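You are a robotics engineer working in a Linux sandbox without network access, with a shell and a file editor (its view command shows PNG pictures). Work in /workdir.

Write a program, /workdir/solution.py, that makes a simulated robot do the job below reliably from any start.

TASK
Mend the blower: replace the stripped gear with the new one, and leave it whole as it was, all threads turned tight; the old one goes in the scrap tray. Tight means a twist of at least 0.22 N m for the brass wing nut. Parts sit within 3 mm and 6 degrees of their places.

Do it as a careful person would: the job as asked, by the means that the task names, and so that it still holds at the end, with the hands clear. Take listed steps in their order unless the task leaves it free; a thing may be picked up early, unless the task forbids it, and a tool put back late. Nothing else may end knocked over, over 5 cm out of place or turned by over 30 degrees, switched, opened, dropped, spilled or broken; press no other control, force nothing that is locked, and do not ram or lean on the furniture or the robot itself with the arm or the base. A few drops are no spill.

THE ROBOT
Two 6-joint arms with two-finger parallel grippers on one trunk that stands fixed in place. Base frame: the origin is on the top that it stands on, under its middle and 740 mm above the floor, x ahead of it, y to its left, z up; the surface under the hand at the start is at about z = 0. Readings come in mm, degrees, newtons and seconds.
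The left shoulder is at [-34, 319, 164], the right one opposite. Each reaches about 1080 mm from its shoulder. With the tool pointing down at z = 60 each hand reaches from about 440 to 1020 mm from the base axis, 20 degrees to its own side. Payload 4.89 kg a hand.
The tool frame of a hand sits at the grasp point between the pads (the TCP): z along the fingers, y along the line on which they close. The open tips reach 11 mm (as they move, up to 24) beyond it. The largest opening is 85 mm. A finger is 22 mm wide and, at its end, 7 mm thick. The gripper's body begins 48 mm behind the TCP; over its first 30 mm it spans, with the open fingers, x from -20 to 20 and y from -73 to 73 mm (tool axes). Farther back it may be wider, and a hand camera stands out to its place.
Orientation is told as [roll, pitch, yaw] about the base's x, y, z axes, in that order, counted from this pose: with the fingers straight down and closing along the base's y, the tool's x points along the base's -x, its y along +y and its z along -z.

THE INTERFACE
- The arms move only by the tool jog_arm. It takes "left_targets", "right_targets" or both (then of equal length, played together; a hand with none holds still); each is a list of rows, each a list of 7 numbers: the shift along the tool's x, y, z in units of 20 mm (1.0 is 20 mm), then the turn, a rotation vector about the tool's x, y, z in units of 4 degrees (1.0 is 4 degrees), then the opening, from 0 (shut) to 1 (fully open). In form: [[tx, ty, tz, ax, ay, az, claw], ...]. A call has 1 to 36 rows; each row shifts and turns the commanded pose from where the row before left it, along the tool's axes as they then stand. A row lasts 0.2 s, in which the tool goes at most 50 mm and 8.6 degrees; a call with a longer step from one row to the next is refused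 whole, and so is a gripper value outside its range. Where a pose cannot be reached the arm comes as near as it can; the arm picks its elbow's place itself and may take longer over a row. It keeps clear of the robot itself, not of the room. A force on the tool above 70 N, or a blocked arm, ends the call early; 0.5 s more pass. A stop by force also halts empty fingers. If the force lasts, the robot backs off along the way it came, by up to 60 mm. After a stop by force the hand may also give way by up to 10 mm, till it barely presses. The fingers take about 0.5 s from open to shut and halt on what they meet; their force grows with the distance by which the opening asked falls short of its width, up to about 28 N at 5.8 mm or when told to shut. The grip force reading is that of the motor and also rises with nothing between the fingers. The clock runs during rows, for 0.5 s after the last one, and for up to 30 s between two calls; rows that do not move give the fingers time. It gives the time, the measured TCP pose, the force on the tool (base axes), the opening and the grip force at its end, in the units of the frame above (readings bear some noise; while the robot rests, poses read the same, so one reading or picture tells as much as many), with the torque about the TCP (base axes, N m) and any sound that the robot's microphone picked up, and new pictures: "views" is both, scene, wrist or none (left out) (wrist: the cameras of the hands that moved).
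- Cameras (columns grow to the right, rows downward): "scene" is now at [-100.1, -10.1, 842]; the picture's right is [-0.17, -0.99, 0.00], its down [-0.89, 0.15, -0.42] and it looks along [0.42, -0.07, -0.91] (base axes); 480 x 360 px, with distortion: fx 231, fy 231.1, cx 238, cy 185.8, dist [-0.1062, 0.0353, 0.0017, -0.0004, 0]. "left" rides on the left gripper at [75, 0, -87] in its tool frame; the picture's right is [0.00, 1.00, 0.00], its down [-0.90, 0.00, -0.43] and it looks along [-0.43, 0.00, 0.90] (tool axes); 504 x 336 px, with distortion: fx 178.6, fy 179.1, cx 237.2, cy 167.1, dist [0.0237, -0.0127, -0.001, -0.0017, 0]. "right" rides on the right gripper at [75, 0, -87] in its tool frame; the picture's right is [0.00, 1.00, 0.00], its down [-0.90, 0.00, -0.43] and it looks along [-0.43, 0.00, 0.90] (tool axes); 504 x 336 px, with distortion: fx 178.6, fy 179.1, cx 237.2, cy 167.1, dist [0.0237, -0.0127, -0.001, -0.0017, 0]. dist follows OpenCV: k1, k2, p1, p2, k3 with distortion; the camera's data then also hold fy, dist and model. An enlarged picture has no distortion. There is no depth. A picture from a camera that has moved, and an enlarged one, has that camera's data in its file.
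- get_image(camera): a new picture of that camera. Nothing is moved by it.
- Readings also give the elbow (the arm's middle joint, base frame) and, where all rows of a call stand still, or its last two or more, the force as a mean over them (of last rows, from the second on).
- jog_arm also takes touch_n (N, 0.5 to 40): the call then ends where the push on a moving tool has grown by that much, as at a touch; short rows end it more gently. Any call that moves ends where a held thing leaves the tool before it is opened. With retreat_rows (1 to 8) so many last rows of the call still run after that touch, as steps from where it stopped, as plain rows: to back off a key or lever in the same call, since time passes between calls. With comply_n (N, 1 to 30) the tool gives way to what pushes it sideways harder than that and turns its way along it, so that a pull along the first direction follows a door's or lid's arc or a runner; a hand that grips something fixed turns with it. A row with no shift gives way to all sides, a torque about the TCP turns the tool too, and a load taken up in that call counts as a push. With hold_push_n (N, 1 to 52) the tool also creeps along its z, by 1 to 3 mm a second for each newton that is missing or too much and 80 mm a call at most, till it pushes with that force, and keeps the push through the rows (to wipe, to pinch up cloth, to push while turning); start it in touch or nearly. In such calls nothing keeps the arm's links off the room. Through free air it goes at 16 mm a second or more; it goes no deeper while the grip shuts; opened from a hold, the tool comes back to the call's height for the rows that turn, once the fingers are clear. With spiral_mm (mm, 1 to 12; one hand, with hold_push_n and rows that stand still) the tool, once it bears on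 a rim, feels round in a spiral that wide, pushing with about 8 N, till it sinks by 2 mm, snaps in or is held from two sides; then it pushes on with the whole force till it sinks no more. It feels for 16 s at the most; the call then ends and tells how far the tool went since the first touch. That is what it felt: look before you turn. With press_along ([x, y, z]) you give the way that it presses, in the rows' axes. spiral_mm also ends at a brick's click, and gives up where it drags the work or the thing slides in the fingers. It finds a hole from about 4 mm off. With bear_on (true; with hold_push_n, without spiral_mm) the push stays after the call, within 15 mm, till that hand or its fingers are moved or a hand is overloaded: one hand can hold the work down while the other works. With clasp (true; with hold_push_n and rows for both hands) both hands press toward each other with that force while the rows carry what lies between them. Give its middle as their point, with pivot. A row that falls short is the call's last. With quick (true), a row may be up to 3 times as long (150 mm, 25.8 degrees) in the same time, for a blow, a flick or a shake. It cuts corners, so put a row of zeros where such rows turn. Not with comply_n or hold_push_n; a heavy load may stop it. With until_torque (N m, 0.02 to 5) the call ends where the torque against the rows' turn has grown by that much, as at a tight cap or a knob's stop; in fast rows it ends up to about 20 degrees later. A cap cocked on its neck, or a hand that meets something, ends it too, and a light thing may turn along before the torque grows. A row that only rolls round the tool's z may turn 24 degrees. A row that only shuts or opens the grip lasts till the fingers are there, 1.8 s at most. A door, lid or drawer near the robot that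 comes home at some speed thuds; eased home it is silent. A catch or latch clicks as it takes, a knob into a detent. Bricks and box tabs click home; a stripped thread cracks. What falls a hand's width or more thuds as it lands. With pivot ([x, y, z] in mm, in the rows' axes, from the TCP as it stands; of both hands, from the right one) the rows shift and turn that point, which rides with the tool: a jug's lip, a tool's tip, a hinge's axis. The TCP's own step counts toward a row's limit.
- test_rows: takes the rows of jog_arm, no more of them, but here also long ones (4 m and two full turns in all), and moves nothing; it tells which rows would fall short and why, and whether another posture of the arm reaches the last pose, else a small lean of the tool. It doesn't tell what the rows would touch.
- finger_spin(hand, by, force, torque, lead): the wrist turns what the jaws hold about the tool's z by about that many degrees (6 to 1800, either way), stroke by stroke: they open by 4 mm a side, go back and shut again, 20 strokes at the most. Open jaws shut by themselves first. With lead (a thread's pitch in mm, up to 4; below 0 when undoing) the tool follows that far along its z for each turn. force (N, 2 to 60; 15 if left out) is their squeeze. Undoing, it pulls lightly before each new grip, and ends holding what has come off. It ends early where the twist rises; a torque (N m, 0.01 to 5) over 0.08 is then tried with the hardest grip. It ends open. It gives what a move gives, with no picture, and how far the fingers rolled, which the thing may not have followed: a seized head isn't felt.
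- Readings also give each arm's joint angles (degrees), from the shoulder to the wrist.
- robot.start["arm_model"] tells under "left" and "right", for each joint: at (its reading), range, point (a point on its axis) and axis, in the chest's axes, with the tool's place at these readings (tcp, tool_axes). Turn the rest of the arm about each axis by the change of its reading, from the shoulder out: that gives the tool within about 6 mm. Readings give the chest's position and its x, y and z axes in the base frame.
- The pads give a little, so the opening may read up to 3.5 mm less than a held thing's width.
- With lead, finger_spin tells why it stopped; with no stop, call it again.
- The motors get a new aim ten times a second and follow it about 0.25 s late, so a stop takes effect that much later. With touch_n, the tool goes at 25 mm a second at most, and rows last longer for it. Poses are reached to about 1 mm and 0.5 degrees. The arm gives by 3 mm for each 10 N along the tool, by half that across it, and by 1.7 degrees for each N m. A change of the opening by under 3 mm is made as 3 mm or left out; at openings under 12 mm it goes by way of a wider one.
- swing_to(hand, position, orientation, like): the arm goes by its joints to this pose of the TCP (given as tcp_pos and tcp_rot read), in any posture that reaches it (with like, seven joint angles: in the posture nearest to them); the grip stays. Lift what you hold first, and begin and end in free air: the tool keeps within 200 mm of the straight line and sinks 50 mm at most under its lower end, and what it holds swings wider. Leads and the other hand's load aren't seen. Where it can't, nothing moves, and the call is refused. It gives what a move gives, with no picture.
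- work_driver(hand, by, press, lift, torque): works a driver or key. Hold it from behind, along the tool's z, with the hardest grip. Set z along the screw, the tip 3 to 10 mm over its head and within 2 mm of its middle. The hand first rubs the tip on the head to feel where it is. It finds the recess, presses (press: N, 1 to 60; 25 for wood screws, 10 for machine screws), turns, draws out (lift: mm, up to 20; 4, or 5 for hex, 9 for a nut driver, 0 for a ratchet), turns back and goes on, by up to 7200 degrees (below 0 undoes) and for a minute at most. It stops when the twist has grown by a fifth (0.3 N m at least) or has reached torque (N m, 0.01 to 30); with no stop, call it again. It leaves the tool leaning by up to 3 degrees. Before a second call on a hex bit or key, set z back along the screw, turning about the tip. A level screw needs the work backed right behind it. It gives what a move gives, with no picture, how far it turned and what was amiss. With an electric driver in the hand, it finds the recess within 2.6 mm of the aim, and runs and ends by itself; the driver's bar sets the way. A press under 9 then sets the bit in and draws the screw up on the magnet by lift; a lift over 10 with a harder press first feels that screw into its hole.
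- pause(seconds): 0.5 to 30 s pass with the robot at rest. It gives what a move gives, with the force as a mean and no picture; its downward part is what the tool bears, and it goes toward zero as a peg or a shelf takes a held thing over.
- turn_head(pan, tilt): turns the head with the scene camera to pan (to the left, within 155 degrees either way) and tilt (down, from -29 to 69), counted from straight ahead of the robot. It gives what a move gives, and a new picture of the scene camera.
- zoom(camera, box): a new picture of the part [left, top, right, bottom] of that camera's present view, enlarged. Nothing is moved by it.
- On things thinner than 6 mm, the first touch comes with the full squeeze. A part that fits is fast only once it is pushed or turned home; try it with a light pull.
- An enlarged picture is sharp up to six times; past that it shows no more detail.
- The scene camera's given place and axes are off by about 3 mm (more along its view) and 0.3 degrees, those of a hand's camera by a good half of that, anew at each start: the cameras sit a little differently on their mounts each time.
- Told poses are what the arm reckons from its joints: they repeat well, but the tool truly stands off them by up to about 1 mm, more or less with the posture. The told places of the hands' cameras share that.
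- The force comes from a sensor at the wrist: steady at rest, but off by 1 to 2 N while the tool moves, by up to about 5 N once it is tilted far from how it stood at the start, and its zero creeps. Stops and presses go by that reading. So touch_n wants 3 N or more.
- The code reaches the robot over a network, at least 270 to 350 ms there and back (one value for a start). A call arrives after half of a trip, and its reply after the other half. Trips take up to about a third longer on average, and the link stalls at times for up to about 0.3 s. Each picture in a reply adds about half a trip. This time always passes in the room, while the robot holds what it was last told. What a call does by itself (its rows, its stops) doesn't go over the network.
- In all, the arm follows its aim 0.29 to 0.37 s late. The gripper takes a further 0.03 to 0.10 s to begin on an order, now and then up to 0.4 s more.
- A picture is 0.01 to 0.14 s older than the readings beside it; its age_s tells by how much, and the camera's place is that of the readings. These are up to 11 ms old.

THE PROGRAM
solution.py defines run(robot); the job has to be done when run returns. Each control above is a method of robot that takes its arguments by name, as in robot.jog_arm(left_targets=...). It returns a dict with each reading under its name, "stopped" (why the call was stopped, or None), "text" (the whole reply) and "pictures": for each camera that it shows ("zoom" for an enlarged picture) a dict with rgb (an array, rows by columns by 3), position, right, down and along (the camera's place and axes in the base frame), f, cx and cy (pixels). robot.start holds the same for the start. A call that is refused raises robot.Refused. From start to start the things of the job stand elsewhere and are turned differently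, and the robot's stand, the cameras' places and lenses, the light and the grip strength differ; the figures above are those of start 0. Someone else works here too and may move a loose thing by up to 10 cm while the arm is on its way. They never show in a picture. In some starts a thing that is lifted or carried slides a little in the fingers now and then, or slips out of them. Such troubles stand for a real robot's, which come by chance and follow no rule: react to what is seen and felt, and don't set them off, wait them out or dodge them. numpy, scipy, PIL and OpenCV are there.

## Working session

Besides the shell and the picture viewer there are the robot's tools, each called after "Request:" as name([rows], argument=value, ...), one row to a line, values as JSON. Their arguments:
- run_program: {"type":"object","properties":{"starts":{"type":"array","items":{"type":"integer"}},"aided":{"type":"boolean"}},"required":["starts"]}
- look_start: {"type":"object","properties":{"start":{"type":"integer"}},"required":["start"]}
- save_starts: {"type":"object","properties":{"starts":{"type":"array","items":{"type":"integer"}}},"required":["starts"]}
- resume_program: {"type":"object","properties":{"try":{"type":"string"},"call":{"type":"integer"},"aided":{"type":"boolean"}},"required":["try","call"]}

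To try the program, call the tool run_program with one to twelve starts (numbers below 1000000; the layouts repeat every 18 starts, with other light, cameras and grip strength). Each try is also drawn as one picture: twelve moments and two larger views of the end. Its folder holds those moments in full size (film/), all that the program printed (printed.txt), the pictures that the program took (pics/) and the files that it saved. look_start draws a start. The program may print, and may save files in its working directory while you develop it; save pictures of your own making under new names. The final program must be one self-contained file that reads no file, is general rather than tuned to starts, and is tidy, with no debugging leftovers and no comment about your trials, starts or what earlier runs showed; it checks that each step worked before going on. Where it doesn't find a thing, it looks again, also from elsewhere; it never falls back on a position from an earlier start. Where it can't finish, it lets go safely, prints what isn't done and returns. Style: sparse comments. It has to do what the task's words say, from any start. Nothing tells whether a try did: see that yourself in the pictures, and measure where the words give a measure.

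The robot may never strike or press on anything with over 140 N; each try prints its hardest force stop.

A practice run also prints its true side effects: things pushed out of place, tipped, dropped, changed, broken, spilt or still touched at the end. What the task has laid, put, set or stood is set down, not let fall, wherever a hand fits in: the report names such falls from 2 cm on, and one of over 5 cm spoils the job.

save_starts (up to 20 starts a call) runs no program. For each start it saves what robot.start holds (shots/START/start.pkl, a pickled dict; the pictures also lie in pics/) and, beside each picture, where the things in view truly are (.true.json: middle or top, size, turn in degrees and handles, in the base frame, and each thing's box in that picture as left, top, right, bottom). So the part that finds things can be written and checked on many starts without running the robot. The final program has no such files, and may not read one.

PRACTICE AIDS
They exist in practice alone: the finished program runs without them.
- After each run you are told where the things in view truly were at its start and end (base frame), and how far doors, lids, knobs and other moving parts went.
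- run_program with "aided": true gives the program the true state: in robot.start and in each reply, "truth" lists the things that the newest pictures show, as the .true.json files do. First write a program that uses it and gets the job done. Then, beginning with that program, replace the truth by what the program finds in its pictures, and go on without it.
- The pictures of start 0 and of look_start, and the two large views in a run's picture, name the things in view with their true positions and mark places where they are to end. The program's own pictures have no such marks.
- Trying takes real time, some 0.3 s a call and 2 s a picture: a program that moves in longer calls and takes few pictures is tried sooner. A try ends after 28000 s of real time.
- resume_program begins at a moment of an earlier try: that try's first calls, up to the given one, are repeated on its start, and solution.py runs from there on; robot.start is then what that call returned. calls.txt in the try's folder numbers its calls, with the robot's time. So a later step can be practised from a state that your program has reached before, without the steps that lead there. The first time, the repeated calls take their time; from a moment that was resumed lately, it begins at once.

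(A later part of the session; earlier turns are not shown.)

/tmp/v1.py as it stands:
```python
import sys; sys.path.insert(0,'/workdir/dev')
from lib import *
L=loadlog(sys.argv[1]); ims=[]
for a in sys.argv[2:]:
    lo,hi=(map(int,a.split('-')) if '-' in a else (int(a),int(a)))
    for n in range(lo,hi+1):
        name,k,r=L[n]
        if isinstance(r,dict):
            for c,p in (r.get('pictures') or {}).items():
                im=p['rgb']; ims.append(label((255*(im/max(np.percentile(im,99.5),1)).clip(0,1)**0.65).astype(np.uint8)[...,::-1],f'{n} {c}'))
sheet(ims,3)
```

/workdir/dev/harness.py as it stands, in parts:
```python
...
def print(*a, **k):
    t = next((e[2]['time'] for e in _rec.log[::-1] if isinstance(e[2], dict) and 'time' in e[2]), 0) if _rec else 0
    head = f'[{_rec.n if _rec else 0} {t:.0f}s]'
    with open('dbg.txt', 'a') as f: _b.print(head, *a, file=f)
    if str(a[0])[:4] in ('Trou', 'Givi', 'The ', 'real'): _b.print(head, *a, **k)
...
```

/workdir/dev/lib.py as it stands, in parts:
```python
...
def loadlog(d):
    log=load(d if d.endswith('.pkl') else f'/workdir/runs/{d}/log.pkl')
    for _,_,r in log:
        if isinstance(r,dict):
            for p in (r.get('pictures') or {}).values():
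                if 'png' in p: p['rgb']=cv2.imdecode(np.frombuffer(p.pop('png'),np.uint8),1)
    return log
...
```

```bash
cd /workdir && cat > dev/f.sh <<'EOF'
#!/bin/bash
grep -v -E 'ranks|stroke|twist| sight |pull|  go |  held|gripped|mount ' | cut -c1-${1:-150}
EOF
chmod +x dev/f.sh; echo == 2; sed -n '/DROP crank/,$p' runs/019_start2/dbg.txt | dev/f.sh | head -30; echo == 22; sed -n '/DROP cover/,/DROP stripped/p' runs/019_start22/dbg.txt | dev/f.sh; echo == 35;  sed -n '/DROP new gear/,$p' runs/019_start35/dbg.txt | dev/f.sh | sed -n '/choose cover blower/,/choose wing/p'; echo == 25; sed -n '/stripped gear has slipped/,/choose wing nut blower/p' runs/019_start25/dbg.txt | dev/f.sh 135
```

```text
== 2
[329 786s] Trouble DROP crank [-49. 111. 128.]
[331 789s] Trouble: the crank has slipped out.
[342 814s] inspect crank [497.  13.   0.] 0 -> [479.  61.  36.] tilt 4 0.12
[348 850s] inspect crank [377.  70.   0.] 132 -> [423.  80.  28.] tilt 5 0.28
[354 892s] inspect crank [335.  84.   0.] 177 -> [378.  85.  87.] tilt 146 0.12
[360 934s] inspect crank [465. 203.   0.] 193 -> [418. 176.  79.] tilt 163 0.09
[366 978s] truth crank err [-0.2 -2.2 -0.1] true tilt 6 found 5
[366 978s] file crank seated False stands False free False [-110.  108. -124.    1.    5.  -15.]
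[366 978s] pinch crank right [0. 0.] 23 13 hope 0 grip 2 cost 3
[370 990s] Trouble: the crank is not where it was.
[381 1009s] inspect crank [497.  13.   0.] 0 -> [479.  62.  36.] tilt 4 0.12
[387 1041s] inspect crank [384.  68.   0.] 126 -> [423.  80.  28.] tilt 5 0.29
[393 1084s] inspect crank [348.  82.   0.] 164 -> [403.  73.  28.] tilt 5 0.16
[402 1132s] inspect crank [403.  66.   0.] 108 -> [423.  80.  28.] tilt 5 0.34
[402 1132s] truth crank err [-0.2 -1.9 -0.3] true tilt 6 found 5
[402 1132s] file crank seated False stands False free False [-110.  107. -124.    1.    5.  -15.]
[402 1132s] pinch crank right [0. 0.] 22 13 hope 0 grip 15 cost 16
[405 1174s] Trouble: the crank is not where it was.
[416 1194s] inspect crank [497.  13.   0.] 0 -> [479.  61.  35.] tilt 3 0.12
[422 1226s] inspect crank [384.  67.   0.] 125 -> [423.  80.  28.] tilt 5 0.28
[428 1268s] inspect crank [346.  81.   0.] 165 -> [403.  73.  28.] tilt 5 0.14
[434 1310s] inspect crank [471. 201.   0.] 190 -> [423. 193.  88.] tilt 13 0.05
[440 1353s] truth crank err [-0.4 -1.8 -0.1] true tilt 6 found 5
[440 1353s] file crank seated False stands False free False [-110.  107. -124.    1.    5.  -15.]
[440 1353s] pinch crank right [0. 0.] 22 13 hope 0 grip 11 cost 14
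[444 1367s]   pinched crank 21.9 22.0 [0.4 0.1 0.6] [-0.13 -0.3  -0.19  0.1   0.1  -0.  ]
[448 1382s]   laid crank 2.3
[459 1399s] inspect crank [584.  -6.   0.] 11 -> [578.  40.  28.] tilt 5 0.33
[462 1425s] truth crank err [-1.7  0.3  0.3] true tilt 6 found 5
[462 1425s] file crank seated False stands True free True [-196.  187. -123.   -2.    5.   49.]
== 22
[120 293s] Trouble DROP cover [  56. -133.  205.]
[122 297s] Trouble: the cover has slipped out.
[132 320s] inspect cover [176. 196.   0.] 3 -> [175. 197.  11.] tilt 0 0.61
[132 320s] truth cover err [-0.1 -0.9  0.6] true tilt 0 found 0
[132 320s] file cover seated False stands True free True [  57. -131.  -82.   -0.   -0.   17.]
[132 320s] choose stripped gear scrap tray ('right', 180, -8, 32)
[140 356s] Trouble: the stripped gear does not come off.
[143 364s] choose stripped gear scrap tray ('right', 180, -8, 32)
[156 391s] Trouble DROP stripped gear [-150. -170.  141.]
== 35
[270 670s] choose cover blower ('left', 0, 0, 4)
[289 709s]   lowered cover 42.8 [ 1.  -0.2 -2.4] [-0.03  0.13  0.  ] [ -0.47   0.48 -42.8    0.09  -0.05  -0.05]
[290 711s]   push 0 {} [-1.2  2.5  6.5] None
[291 713s]   lowered cover 38.2 [ 0.   0.8 -2.7] [-0.13  0.02  0.  ] [ -0.08   0.15 -38.2    0.09  -0.25  -0.05]
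[292 720s]   push 0 {'spiral_mm': 3} [ 0.4  0.6 -2.8] stopped in row 3 (left hand): it sank and bears again, or is held from two sides; the commanded 
[293 721s]   lowered cover 27.9 [ 0.5  0.5 -3.1] [-0.12  0.06  0.01] [  1.31   1.42 -27.89   0.19  -0.05  -0.35]
[294 726s]   push 20 {} [-0.2  0.4  4.2] None
[295 728s]   lowered cover 27.1 [ 0.4  0.3 -1.6] [-0.03  0.09  0.01] [  1.57   1.09 -27.09   0.29  -0.35  -0.45]
[296 732s]   push 0 {'spiral_mm': 3} [ 1.8 -0.8 -2.4] stopped in row 3 (left hand): it sank and bears again, or is held from two sides; the commanded 
[297 734s]   lowered cover 26.7 [ 0.6  0.  -2.2] [ 0.    0.13 -0.01] [  1.67   1.39 -26.69   0.59  -0.35  -0.15]
[298 739s]   push 20 {} [-0.5  2.6  6.4] None
[299 740s]   lowered cover 25.9 [ 1.   0.7 -2.1] [-0.03  0.25 -0.01] [  1.71   1.1  -25.89   0.49  -0.25  -0.45]
[299 740s] Trouble: the cover does not go on.
[303 756s]   laid cover -0.2
[314 773s] inspect cover [ 413. -223.    0.] 9 -> [ 420. -219.   10.] tilt 0 0.64
[314 773s] truth cover err [ 0.3 -1.   0.2] true tilt 0 found 0
[314 773s] file cover seated False stands True free True [216.  13. -82.  -0.   0.   8.]
[314 773s] choose cover blower ('left', 0, 0, 0)
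[334 829s]   lowered cover 41.91 [ 0.7  0.4 -2.9] [-0.08  0.1  -0.01] [  0.26   0.11 -41.91   0.16   0.1   -0.22]
[335 831s]   push 0 {} [ 0.3  1.  -3.6] None
[336 834s]   lowered cover 16.71 [ 0.8  1.3 -3.4] [-0.15  0.05  0.01] [  0.27   0.06 -16.71   0.16   0.1   -0.22]
[337 839s]   push 0 {'spiral_mm': 3} [ 1.1  1.5 -2.9] stopped in row 3 (left hand): it sank and bears again, or is held from two sides; the commanded 
[338 841s]   lowered cover 0.51 [ 0.4  1.5 -3.2] [-0.23  0.03  0.  ] [ 0.9   1.52 -0.51 -0.04 -0.4  -0.32]
[342 844s]   on blower cover [ 0.04  0.12  0.3  -0.22 -0.01 -0.01] 0.57
[342 844s] choose wing nut blower ('left', 270, 0, 6)
== 25
[135 337s] Trouble: the stripped gear has slipped out.
[146 360s] inspect stripped gear [255.  67.   0.] 0 -> [269.  44.  24.] tilt 90 0.02
[161 413s] inspect stripped gear [141. 478.   0.] 427 -> [143. 450.  25.] tilt 106 0.04
[162 413s]   refused way [array([-21., 186., 210.,   0.,   0.,  80.]), array([-21., 186., 258.,   0.,   0.,  80.]), array([158., 161., 
[163 413s]   refused way [array([-21., 186., 210.,   0.,   0.,  80.]), array([-21., 186., 318.,   0.,   0.,  80.]), array([158., 161., 
[164 413s]   refused way [array([-21., 186., 210.,   0.,   0.,  80.]), array([-21., 186., 408.,   0.,   0.,  80.]), array([158., 161., 
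[165 413s]   refused way [array([-21., 186., 210.,   0.,   0.,  80.]), array([-21., 186., 508.,   0.,   0.,  80.]), array([158., 161., 
[166 413s]   refused way [array([-21., 186., 210.,   0.,   0.,  80.]), array([-21., 186., 408.,   0.,   0.,  80.]), array([-21., 320., 
[167 413s]   refused way [array([-21., 186., 210.,   0.,   0.,  80.]), array([-21., 186., 408.,   0.,   0.,  80.]), array([-21., 320., 
[179 465s] inspect stripped gear [ 67. 503.   0.] 475 -> [ 61. 481.  23.] tilt 107 0.06
[186 500s]   refused way [array([ 76., 620., 210.,   0.,   0., -80.]), array([ 76., 621., 211.,  -0.,   0.,  80.])]
[187 500s]   refused way [array([ 76., 620., 210.,   0.,   0., -80.]), array([ 76., 620., 210.,   0.,   0., -80.]), array([ 76., 621., 
[190 509s] inspect stripped gear [ -13. -380.    0.] 521 -> [ -17. -363.   17.] tilt 132 0.04
[196 539s] inspect stripped gear [  92. -489.    0.] 580 -> [  72. -495.   24.] tilt 90 0.05
[205 577s] inspect stripped gear [ 53. 388.   0.] 380 -> [ 32. 385.  24.] tilt 90 0.06
[211 614s] inspect stripped gear [128. 498.   0.] 449 -> [143. 492.  17.] tilt 132 0.04
[217 639s] inspect stripped gear [406. 508.   0.] 466 -> [413. 510.  24.] tilt 90 0.09
[224 677s] inspect stripped gear [  -5. -362.    0.] 502 -> [  14. -367.   25.] tilt 90 0.03
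[230 710s] inspect stripped gear [ 114. -557.    0.] 639 -> [ 128. -543.   17.] tilt 132 0.0
[239 749s] inspect stripped gear [253.  26.   0.] 41 -> [261.  24.  13.] tilt 0 0.27
[239 749s] truth stripped gear err [-0.8 -1.1  0. ] true tilt 0 found 0
[239 749s] file stripped gear seated False stands True free True [-206.  116.  -54.    0.    0.   83.]
[239 749s] choose stripped gear scrap tray ('right', 60, 0, 25)
[258 808s]   in tray 0.8
[261 811s] choose new gear blower ('left', 260, -22, 118)
[274 862s] Trouble DROP new gear [333.  -5.  42.]
[276 866s] Trouble: the new gear has slipped out.
[287 886s] inspect new gear [ 263. -535.    0.] 7 -> [ 264. -528.   14.] tilt 0 0.47
[287 886s] truth new gear err [-0.7 -0.7  0.6] true tilt 0 found 0
[287 886s] file new gear seated False stands True free True [332.  -4. -54.   0.   0.  85.]
[287 886s] choose new gear blower ('left', 240, -22, 131)
[297 935s] Trouble: the new gear is not where it was.
[303 944s] find new gear left [ 262. -526.] 35 -> [ 263. -529.] 11 0.53
[303 944s] choose new gear blower ('left', 260, -22, 136)
[316 990s] Trouble: the new gear has slipped out.
[327 1010s] inspect new gear [ 264. -535.    0.] 7 -> [ 264. -528.   14.] tilt 0 0.48
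[327 1010s] truth new gear err [-1.  -0.1  0.7] true tilt 0 found 0
[327 1010s] file new gear seated False stands True free True [333.  -5. -54.   0.   0.  88.]
[327 1010s] choose new gear blower ('left', 260, -22, 135)
[345 1078s]   lowered new gear 10.52 [ 0.5  1.2 -1.2] [-0.07  0.08 -0.01] [-3.81  0.49 -9.8  -0.08  0.09 -0.32]
[346 1080s]   push 0 {} [-0.2  3.3  5.5] None
[347 1082s]   lowered new gear 9.32 [ 0.7  2.7 -1.6] [-0.04  0.09 -0.04] [-3.01  0.63 -8.82 -0.04 -0.11 -0.23]
[348 1085s]   push 0 {'spiral_mm': 3} [ 0.4  1.2 -1. ] stopped in row 3 (left hand): it sank and bears again, or is held from two sides
[349 1086s]   lowered new gear 0.42 [ 0.4  0.7 -0.3] [-0.04  0.06 -0.02] [ 0.81  0.86 -0.76  0.26 -1.11 -0.25]
[353 1090s]   on blower new gear [ -0.01   0.3    0.1    0.05   0.25 101.54] 0.43
[353 1090s] choose cover blower ('left', 0, 0, 0)
[374 1132s]   lowered cover 43.09 [ 1.2  0.4 -1.5] [-0.12  0.13  0.02] [ -0.35   0.11 -43.09   0.09  -0.27  -0.06]
[375 1134s]   push 0 {} [-0.1  2.7  5.9] None
[376 1136s]   lowered cover 38.79 [ 1.   0.6 -1.1] [-0.15  0.12  0.01] [ -0.35   0.12 -38.79  -0.21   0.13  -0.06]
[377 1142s]   push 0 {'spiral_mm': 3} [ 2.  -0.2 -1.5] stopped in row 3 (left hand): it sank and bears again, or is held from two sides
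[378 1143s]   lowered cover 28.09 [ 1.7  0.  -1.7] [-0.09  0.22  0.  ] [  1.45  -0.16 -28.09  -0.81   0.42   0.34]
[379 1148s]   push 20 {} [1.1 2.1 4. ] None
[380 1150s]   lowered cover 27.29 [ 1.3  0.  -1.8] [-0.03  0.17  0.  ] [  1.58   0.18 -27.29  -0.81   0.42   0.44]
[381 1155s]   push 0 {'spiral_mm': 3} [ 0.8 -1.4 -2.2] stopped in row 3 (left hand): it sank and bears again, or is held from two sides
[382 1156s]   lowered cover 26.79 [ 1.5 -0.1 -1.4] [0.07 0.27 0.01] [  1.81   0.03 -26.79  -1.01  -0.07  -0.16]
[383 1161s]   push 20 {} [0.8 1.9 6.4] None
[384 1163s]   lowered cover 26.19 [ 1.4 -0.6 -0.8] [0.12 0.22 0.  ] [  1.79   0.12 -26.19  -0.81  -0.17  -0.16]
[384 1163s] Trouble: the cover does not go on.
[388 1180s]   laid cover 0.2
[399 1197s] inspect cover [501. 199.   0.] 1 -> [500. 199.  10.] tilt 0 0.71
[399 1197s] truth cover err [ 0.3 -1.2 -0.1] true tilt 0 found 0
[399 1197s] file cover seated False stands True free True [-329.  369.  -82.   -0.   -0.   77.]
[399 1197s] choose cover blower ('left', 0, 0, 0)
[419 1252s]   lowered cover 42.83 [ 1.  -0.4 -1.8] [-0.02  0.13  0.02] [ -0.15   0.61 -42.83  -0.03  -0.08  -0.22]
[420 1254s]   push 0 {} [0.5 2.9 6. ] None
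[421 1256s]   lowered cover 38.53 [ 1.   0.1 -1.5] [0.   0.19 0.01] [ -0.03   0.53 -38.53  -0.03  -0.48  -0.12]
[422 1262s]   push 0 {'spiral_mm': 3} [ 1.5 -0.4 -1.4] stopped in row 3 (left hand): it sank and bears again, or is held from two sides
[423 1264s]   lowered cover 28.23 [ 1.5  0.  -1.4] [-0.06  0.23  0.01] [  1.89   0.24 -28.24  -0.53  -0.18  -0.12]
[424 1269s]   push 20 {} [0.9 0.8 4.1] None
[425 1270s]   lowered cover 27.23 [ 1.6 -0.5 -1.2] [0.04 0.21 0.02] [  1.65   0.39 -27.23  -0.83  -0.18  -0.12]
[426 1275s]   push 0 {'spiral_mm': 3} [ 1.5 -1.6 -1.7] stopped in row 3 (left hand): it sank and bears again, or is held from two sides
[427 1277s]   lowered cover 26.93 [ 1.3 -0.4 -1.4] [0.07 0.19 0.  ] [  2.23   0.52 -26.93  -0.53  -0.68  -0.03]
[428 1282s]   push 20 {} [0.3 1.7 4.2] None
[429 1283s]   lowered cover 26.53 [ 1.5 -0.6 -1.1] [0.1  0.22 0.01] [  2.19   0.72 -26.53  -0.73  -0.58   0.07]
[429 1283s] Trouble: the cover does not go on.
[433 1300s]   laid cover 4.3
[444 1317s] inspect cover [500. 199.   0.] 2 -> [498. 200.  10.] tilt 0 0.69
[444 1317s] truth cover err [-0.2 -1.4 -0.2] true tilt 0 found 0
[444 1317s] file cover seated False stands True free True [-331.  368.  -82.   -0.   -0.   77.]
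[444 1317s] choose cover blower ('left', 0, 0, 0)
[451 1348s] Trouble: the cover is not where it was.
[457 1356s] find cover left [450. 260.] 74 -> [431. 261.] -1 0.76
[457 1356s] choose cover blower ('left', 0, 0, 0)
[478 1401s]   lowered cover 0.84 [ 1.   0.3 -2.1] [-0.11  0.13  0.01] [ 0.74  0.59 -0.84 -0.21 -0.13 -0.22]
[482 1405s]   on blower cover [ 0.02 -0.05  0.24 -0.11  0.05 -0.07] 0.69
[482 1405s] choose wing nut blower ('left', 90, 0, 6)
```

```bash
cd /workdir && for d in runs/015* runs/016* runs/018* runs/019*; do echo -n "${d:5:3}/${d:14}: "; grep 'lowered cover' $d/dbg.txt | awk '{printf "%s ", $5}'; echo -n " | "; done | fold -w 220; echo; grep -h 'choose.*, -\?[1-9][0-9]*, [0-9]*)' runs/015*/dbg.txt runs/016*/dbg.txt runs/019*/dbg.txt | grep -v ", 0, [0-9]*)" | cut -d']' -f2 | sort | uniq -c | sort -rn | head -30; cd dev; python - <<'EOF'
from lib import *
def show(d,lo,hi,arm):
    L=loadlog(d); print(d)
    for n in range(lo,hi+1):
        name,k,r=L[n]
        if isinstance(r,dict) and arm+'_tcp_pos' in r: print(n,name,len(k.get(arm+'_targets',[])),np.array(r[arm+'_tcp_pos']),np.array(r[arm+'_tcp_rot']),r[arm+'_finger_gap'],np.array(r[arm+'_ft_force']),np.array(r[arm+'_moment']),(r['stopped'] or '')[11:70])
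show('019_start25',293,298,'left'); show('019_start25',311,316,'left'); show('019_start22',137,143,'right'); show('019_start2',368,371,'right');show('019_start2',404,405,'right')
EOF
python /tmp/v1.py 019_start2 345-348 456-459
```

```text
015/183: 43.46 43.36 1.36  | 015/188: 41.01 0.51  | 015/189: -0.27  | 015/191: 0.25  | 015/194: 0.45  | 015/195: 0.36  | 016/195: 0.55  | 016/198: 42.55 42.05 0.45  | 016/199: 0.37  | 016/200: -0.2  | 016/202:  | 016/203
: 0.78  | 016/204: -0.17  | 016/205:  | 016/208: 1.2  | 016/211: -0.01  | 016/214: 0.57  | 016/215:  | 018/14: 40.49 -0.21  | 018/16: 1.04  | 018/4:  | 018/7:  | 019/11: 0.38  | 019/2: -0.04  | 019/22: 0.36  | 019/25: 43
.09 38.79 28.09 27.29 26.79 26.19 42.83 38.53 28.23 27.23 26.93 26.53 0.84  | 019/35: 42.8 38.2 27.9 27.1 26.7 25.9 41.91 16.71 0.51  | 019/4: 41.85 26.75 22.85 21.65 17.35 1.85  | 019/7: 0.83  | 019/9: 0.54  | 
      6  choose new gear blower ('right', 320, 8, 45)
      4  choose stripped gear scrap tray ('right', 180, -8, 32)
      2  choose stripped gear scrap tray ('left', 0, 8, 33)
      1  choose stripped gear scrap tray ('right', 60, -8, 32)
      1  choose stripped gear scrap tray ('right', 180, -8, 37)
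      1  choose stripped gear scrap tray ('left', 320, 8, 33)
      1  choose stripped gear scrap tray ('left', 0, 8, 32)
      1  choose new gear blower ('right', 40, 8, 33)
      1  choose new gear blower ('right', 320, 15, 61)
      1  choose new gear blower ('right', 20, 8, 32)
      1  choose new gear blower ('left', 260, -22, 136)
      1  choose new gear blower ('left', 260, -22, 135)
      1  choose new gear blower ('left', 260, -22, 118)
      1  choose new gear blower ('left', 240, -8, 78)
      1  choose new gear blower ('left', 240, -8, 33)
      1  choose new gear blower ('left', 240, -22, 156)
      1  choose new gear blower ('left', 240, -22, 131)
      1  choose new gear blower ('left', 220, -8, 36)
      1  choose new gear blower ('left', 200, -8, 89)
      1  choose new gear blower ('left', 140, -8, 55)
019_start25
293 jog_arm 13 [ 266.9 -521.    66.9] [   0.2  -21.7 -112. ] 41.6 [-0.2  0.9  1.1] [-0.09 -0.05  0.05] 
295 jog_arm 2 [ 267.3 -520.1   66. ] [  -0.4  -22.2 -111.3] 41.6 [-0.2  1.2  0.7] [-0.12 -0.05  0.05] 
296 jog_arm 8 [ 267.  -519.7   41.6] [  -0.4  -22.1 -111.3] 41.6 [0.3 1.8 0.5] [-0.22  0.01  0.03] 
297 jog_arm 1 [ 266.9 -519.7   42.1] [  -0.3  -22.1 -111.3] 21.9 [-0.3  0.7  3.1] [-0.07 -0.03  0.01] 
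298 jog_arm 1 [ 267.  -519.3   41.3] [  -0.3  -22.1 -111.3] 32.1 [0.2 1.1 0.6] [-0.13  0.    0.03] 
019_start25
311 jog_arm 2 [ 264.2 -518.8   66.1] [ -0.1 -22.1 -88.5] 42.1 [0.1 0.6 1.2] [-0.06  0.01 -0.01] 
312 jog_arm 2 [ 263.  -519.2   67. ] [  0.6 -22.  -89.3] 42.1 [-0.1  0.5  0.6] [-0.06 -0.02  0.02] 
313 jog_arm 8 [ 263.1 -519.3   40.7] [  0.6 -22.  -89.3] 42.1 [0.2 0.8 1. ] [-0.08  0.02  0.  ] 
314 jog_arm 2 [ 263.3 -519.    41.9] [ -0.1 -22.1 -88.5] 42.1 [0.1 0.4 1.1] [-0.02  0.    0.01] 
315 jog_arm 1 [ 263.4 -518.9   42. ] [ -0.2 -22.1 -88.5] 24.0 [0.2 0.9 1.5] [-0.02 -0.03  0.02] 
316 jog_arm 7 [ 263.7 -518.9  122. ] [ -0.2 -22.1 -88.5] 0.0 [0.6 1.  0.3] [-0.15  0.07 -0.04] row 6 (left hand): the held thing left the tool; the comman
019_start22
137 jog_arm 2 [307.2 138.6 119.5] [-0.1 -8.1 36.1] 42.0 [-0.4  0.1  0. ] [-0.04 -0.04  0.01] 
138 jog_arm 8 [307.  138.9  94.2] [-0.1 -8.1 36.1] 42.0 [-0.4  0.3  0.4] [-0.06 -0.05  0.  ] 
139 jog_arm 1 [306.5 139.4  94.6] [ 0.1 -8.  36.1] 24.1 [-1.1  2.5  1. ] [0.   0.13 0.  ] 
140 jog_arm 15 [306.9 139.6 121.1] [ 0.1 -8.  36.1] 7.5 [-2.7  3.3 -0.4] [ 0.03 -0.05  0.01] row 8 (right hand): the force on the tool changed by as muc
141 jog_arm 36 [306.9 139.6 121.1] [ 0.1 -8.  36.1] 7.5 [-0.5  0.4 -0.1] [0.12 0.   0.03] row 3 (right hand): the force on the tool changed by as muc
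142 jog_arm 1 [307.9 138.7 121. ] [ 0.1 -8.1 36.1] 17.2 [-0.1  0.  -0.2] [-0.01 -0.01 -0.01] 
143 jog_arm 18 [307.5 138.1 207. ] [ 0.1 -8.1 36.1] 17.2 [ 0.2  0.5 -1.2] [-0.05  0.02 -0.01] 
019_start2
368 jog_arm 11 [383.3  63.7 130.4] [  0.    0.4 120.1] 36.0 [0.7 0.7 0.2] [-0.1   0.08  0.01] 
369 jog_arm 2 [384.3  64.4 129.5] [ -0.2   0.  120. ] 36.0 [0.6 0.3 0.5] [-0.02  0.07  0.01] 
370 jog_arm 30 [385.4  65.2  48.8] [ -0.4  -0.1 120. ] 36.0 [ 0.2 -0.1  0.3] [0.07 0.01 0.03] row 30 (right hand): the force on the tool changed by as mu
371 jog_arm 1 [385.5  65.2  48.8] [ -0.4  -0.1 120. ] 36.0 [ 0.5  0.1 -0.2] [0.02 0.04 0.02] 
019_start2
404 jog_arm 20 [381.5  70.9 151.4] [  0.   -0.2 109.9] 34.8 [0.1 0.4 0.4] [-0.05  0.01  0.02] 
405 jog_arm 30 [381.5  71.6  70.9] [ -0.1  -0.2 109.8] 34.8 [-0.1  0.5  1.2] [-0.04 -0.06  0.03] row 30 (right hand): the force on the tool changed by as mu
```

View /tmp/m.png

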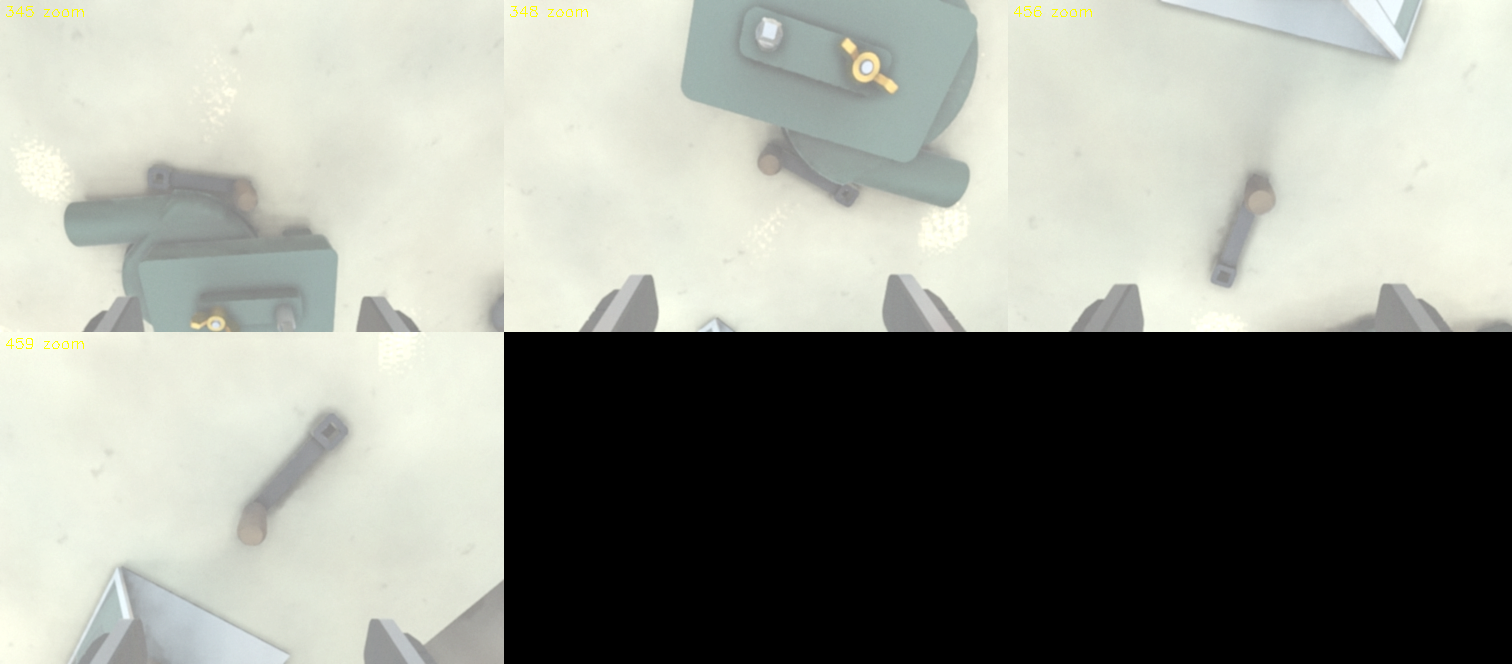

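```bash
cd /workdir && ls && ls src dev && wc -l src/*.py && ls runs | tail -30
```

```text
dev
pics
runs
shots
solution.py
src
start0
dev:
base.py
build.py
drops.py
ed.py
f.sh
fallen_crank.pkl
fallen_gear.pkl
fallen_nut.pkl
fit_gear.py
fit_open.py
fit_top.py
h
harness.py
harvest.py
lay.pkl
lib.py
maps.py
mont.py
shapefit.py
state.py
t_busy.py
t_col.py
t_col2.py
t_find.py
t_fing.py
t_free.py
t_gold.py
t_judge.py
t_kin.py
t_leaf.py
t_leaf2.py
t_open.py
t_open2.py
t_pinch.py
t_plan.py
t_survey.py
t_tab.py
t_why.py
teeth.py
tools.py
v.py
x_drop.py
x_slip.py
x_survey.py
x_survey2.py
xopen.pkl
xtop.pkl

src:
a_geometry.py
b_shapes.py
c_parts.py
d_kinematics.py
e_vision.py
e_wtable.py
f_arm.py
g_space.py
h_bench.py
i_job.py
   79 src/a_geometry.py
  130 src/b_shapes.py
  196 src/c_parts.py
   78 src/d_kinematics.py
  210 src/e_vision.py
   78 src/e_wtable.py
  151 src/f_arm.py
  149 src/g_space.py
  356 src/h_bench.py
  580 src/i_job.py
 2007 total
016_start204
016_start205
016_start208
016_start211
016_start214
016_start215
017_start0
017_start1
017_start10
017_start11
017_start12
017_start13
017_start2
017_start3
017_start5
017_start6
017_start8
017_start9
018_start14
018_start16
018_start4
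018_start7
019_start11
019_start2
019_start22
019_start25
019_start35
019_start4
019_start7
019_start9
```

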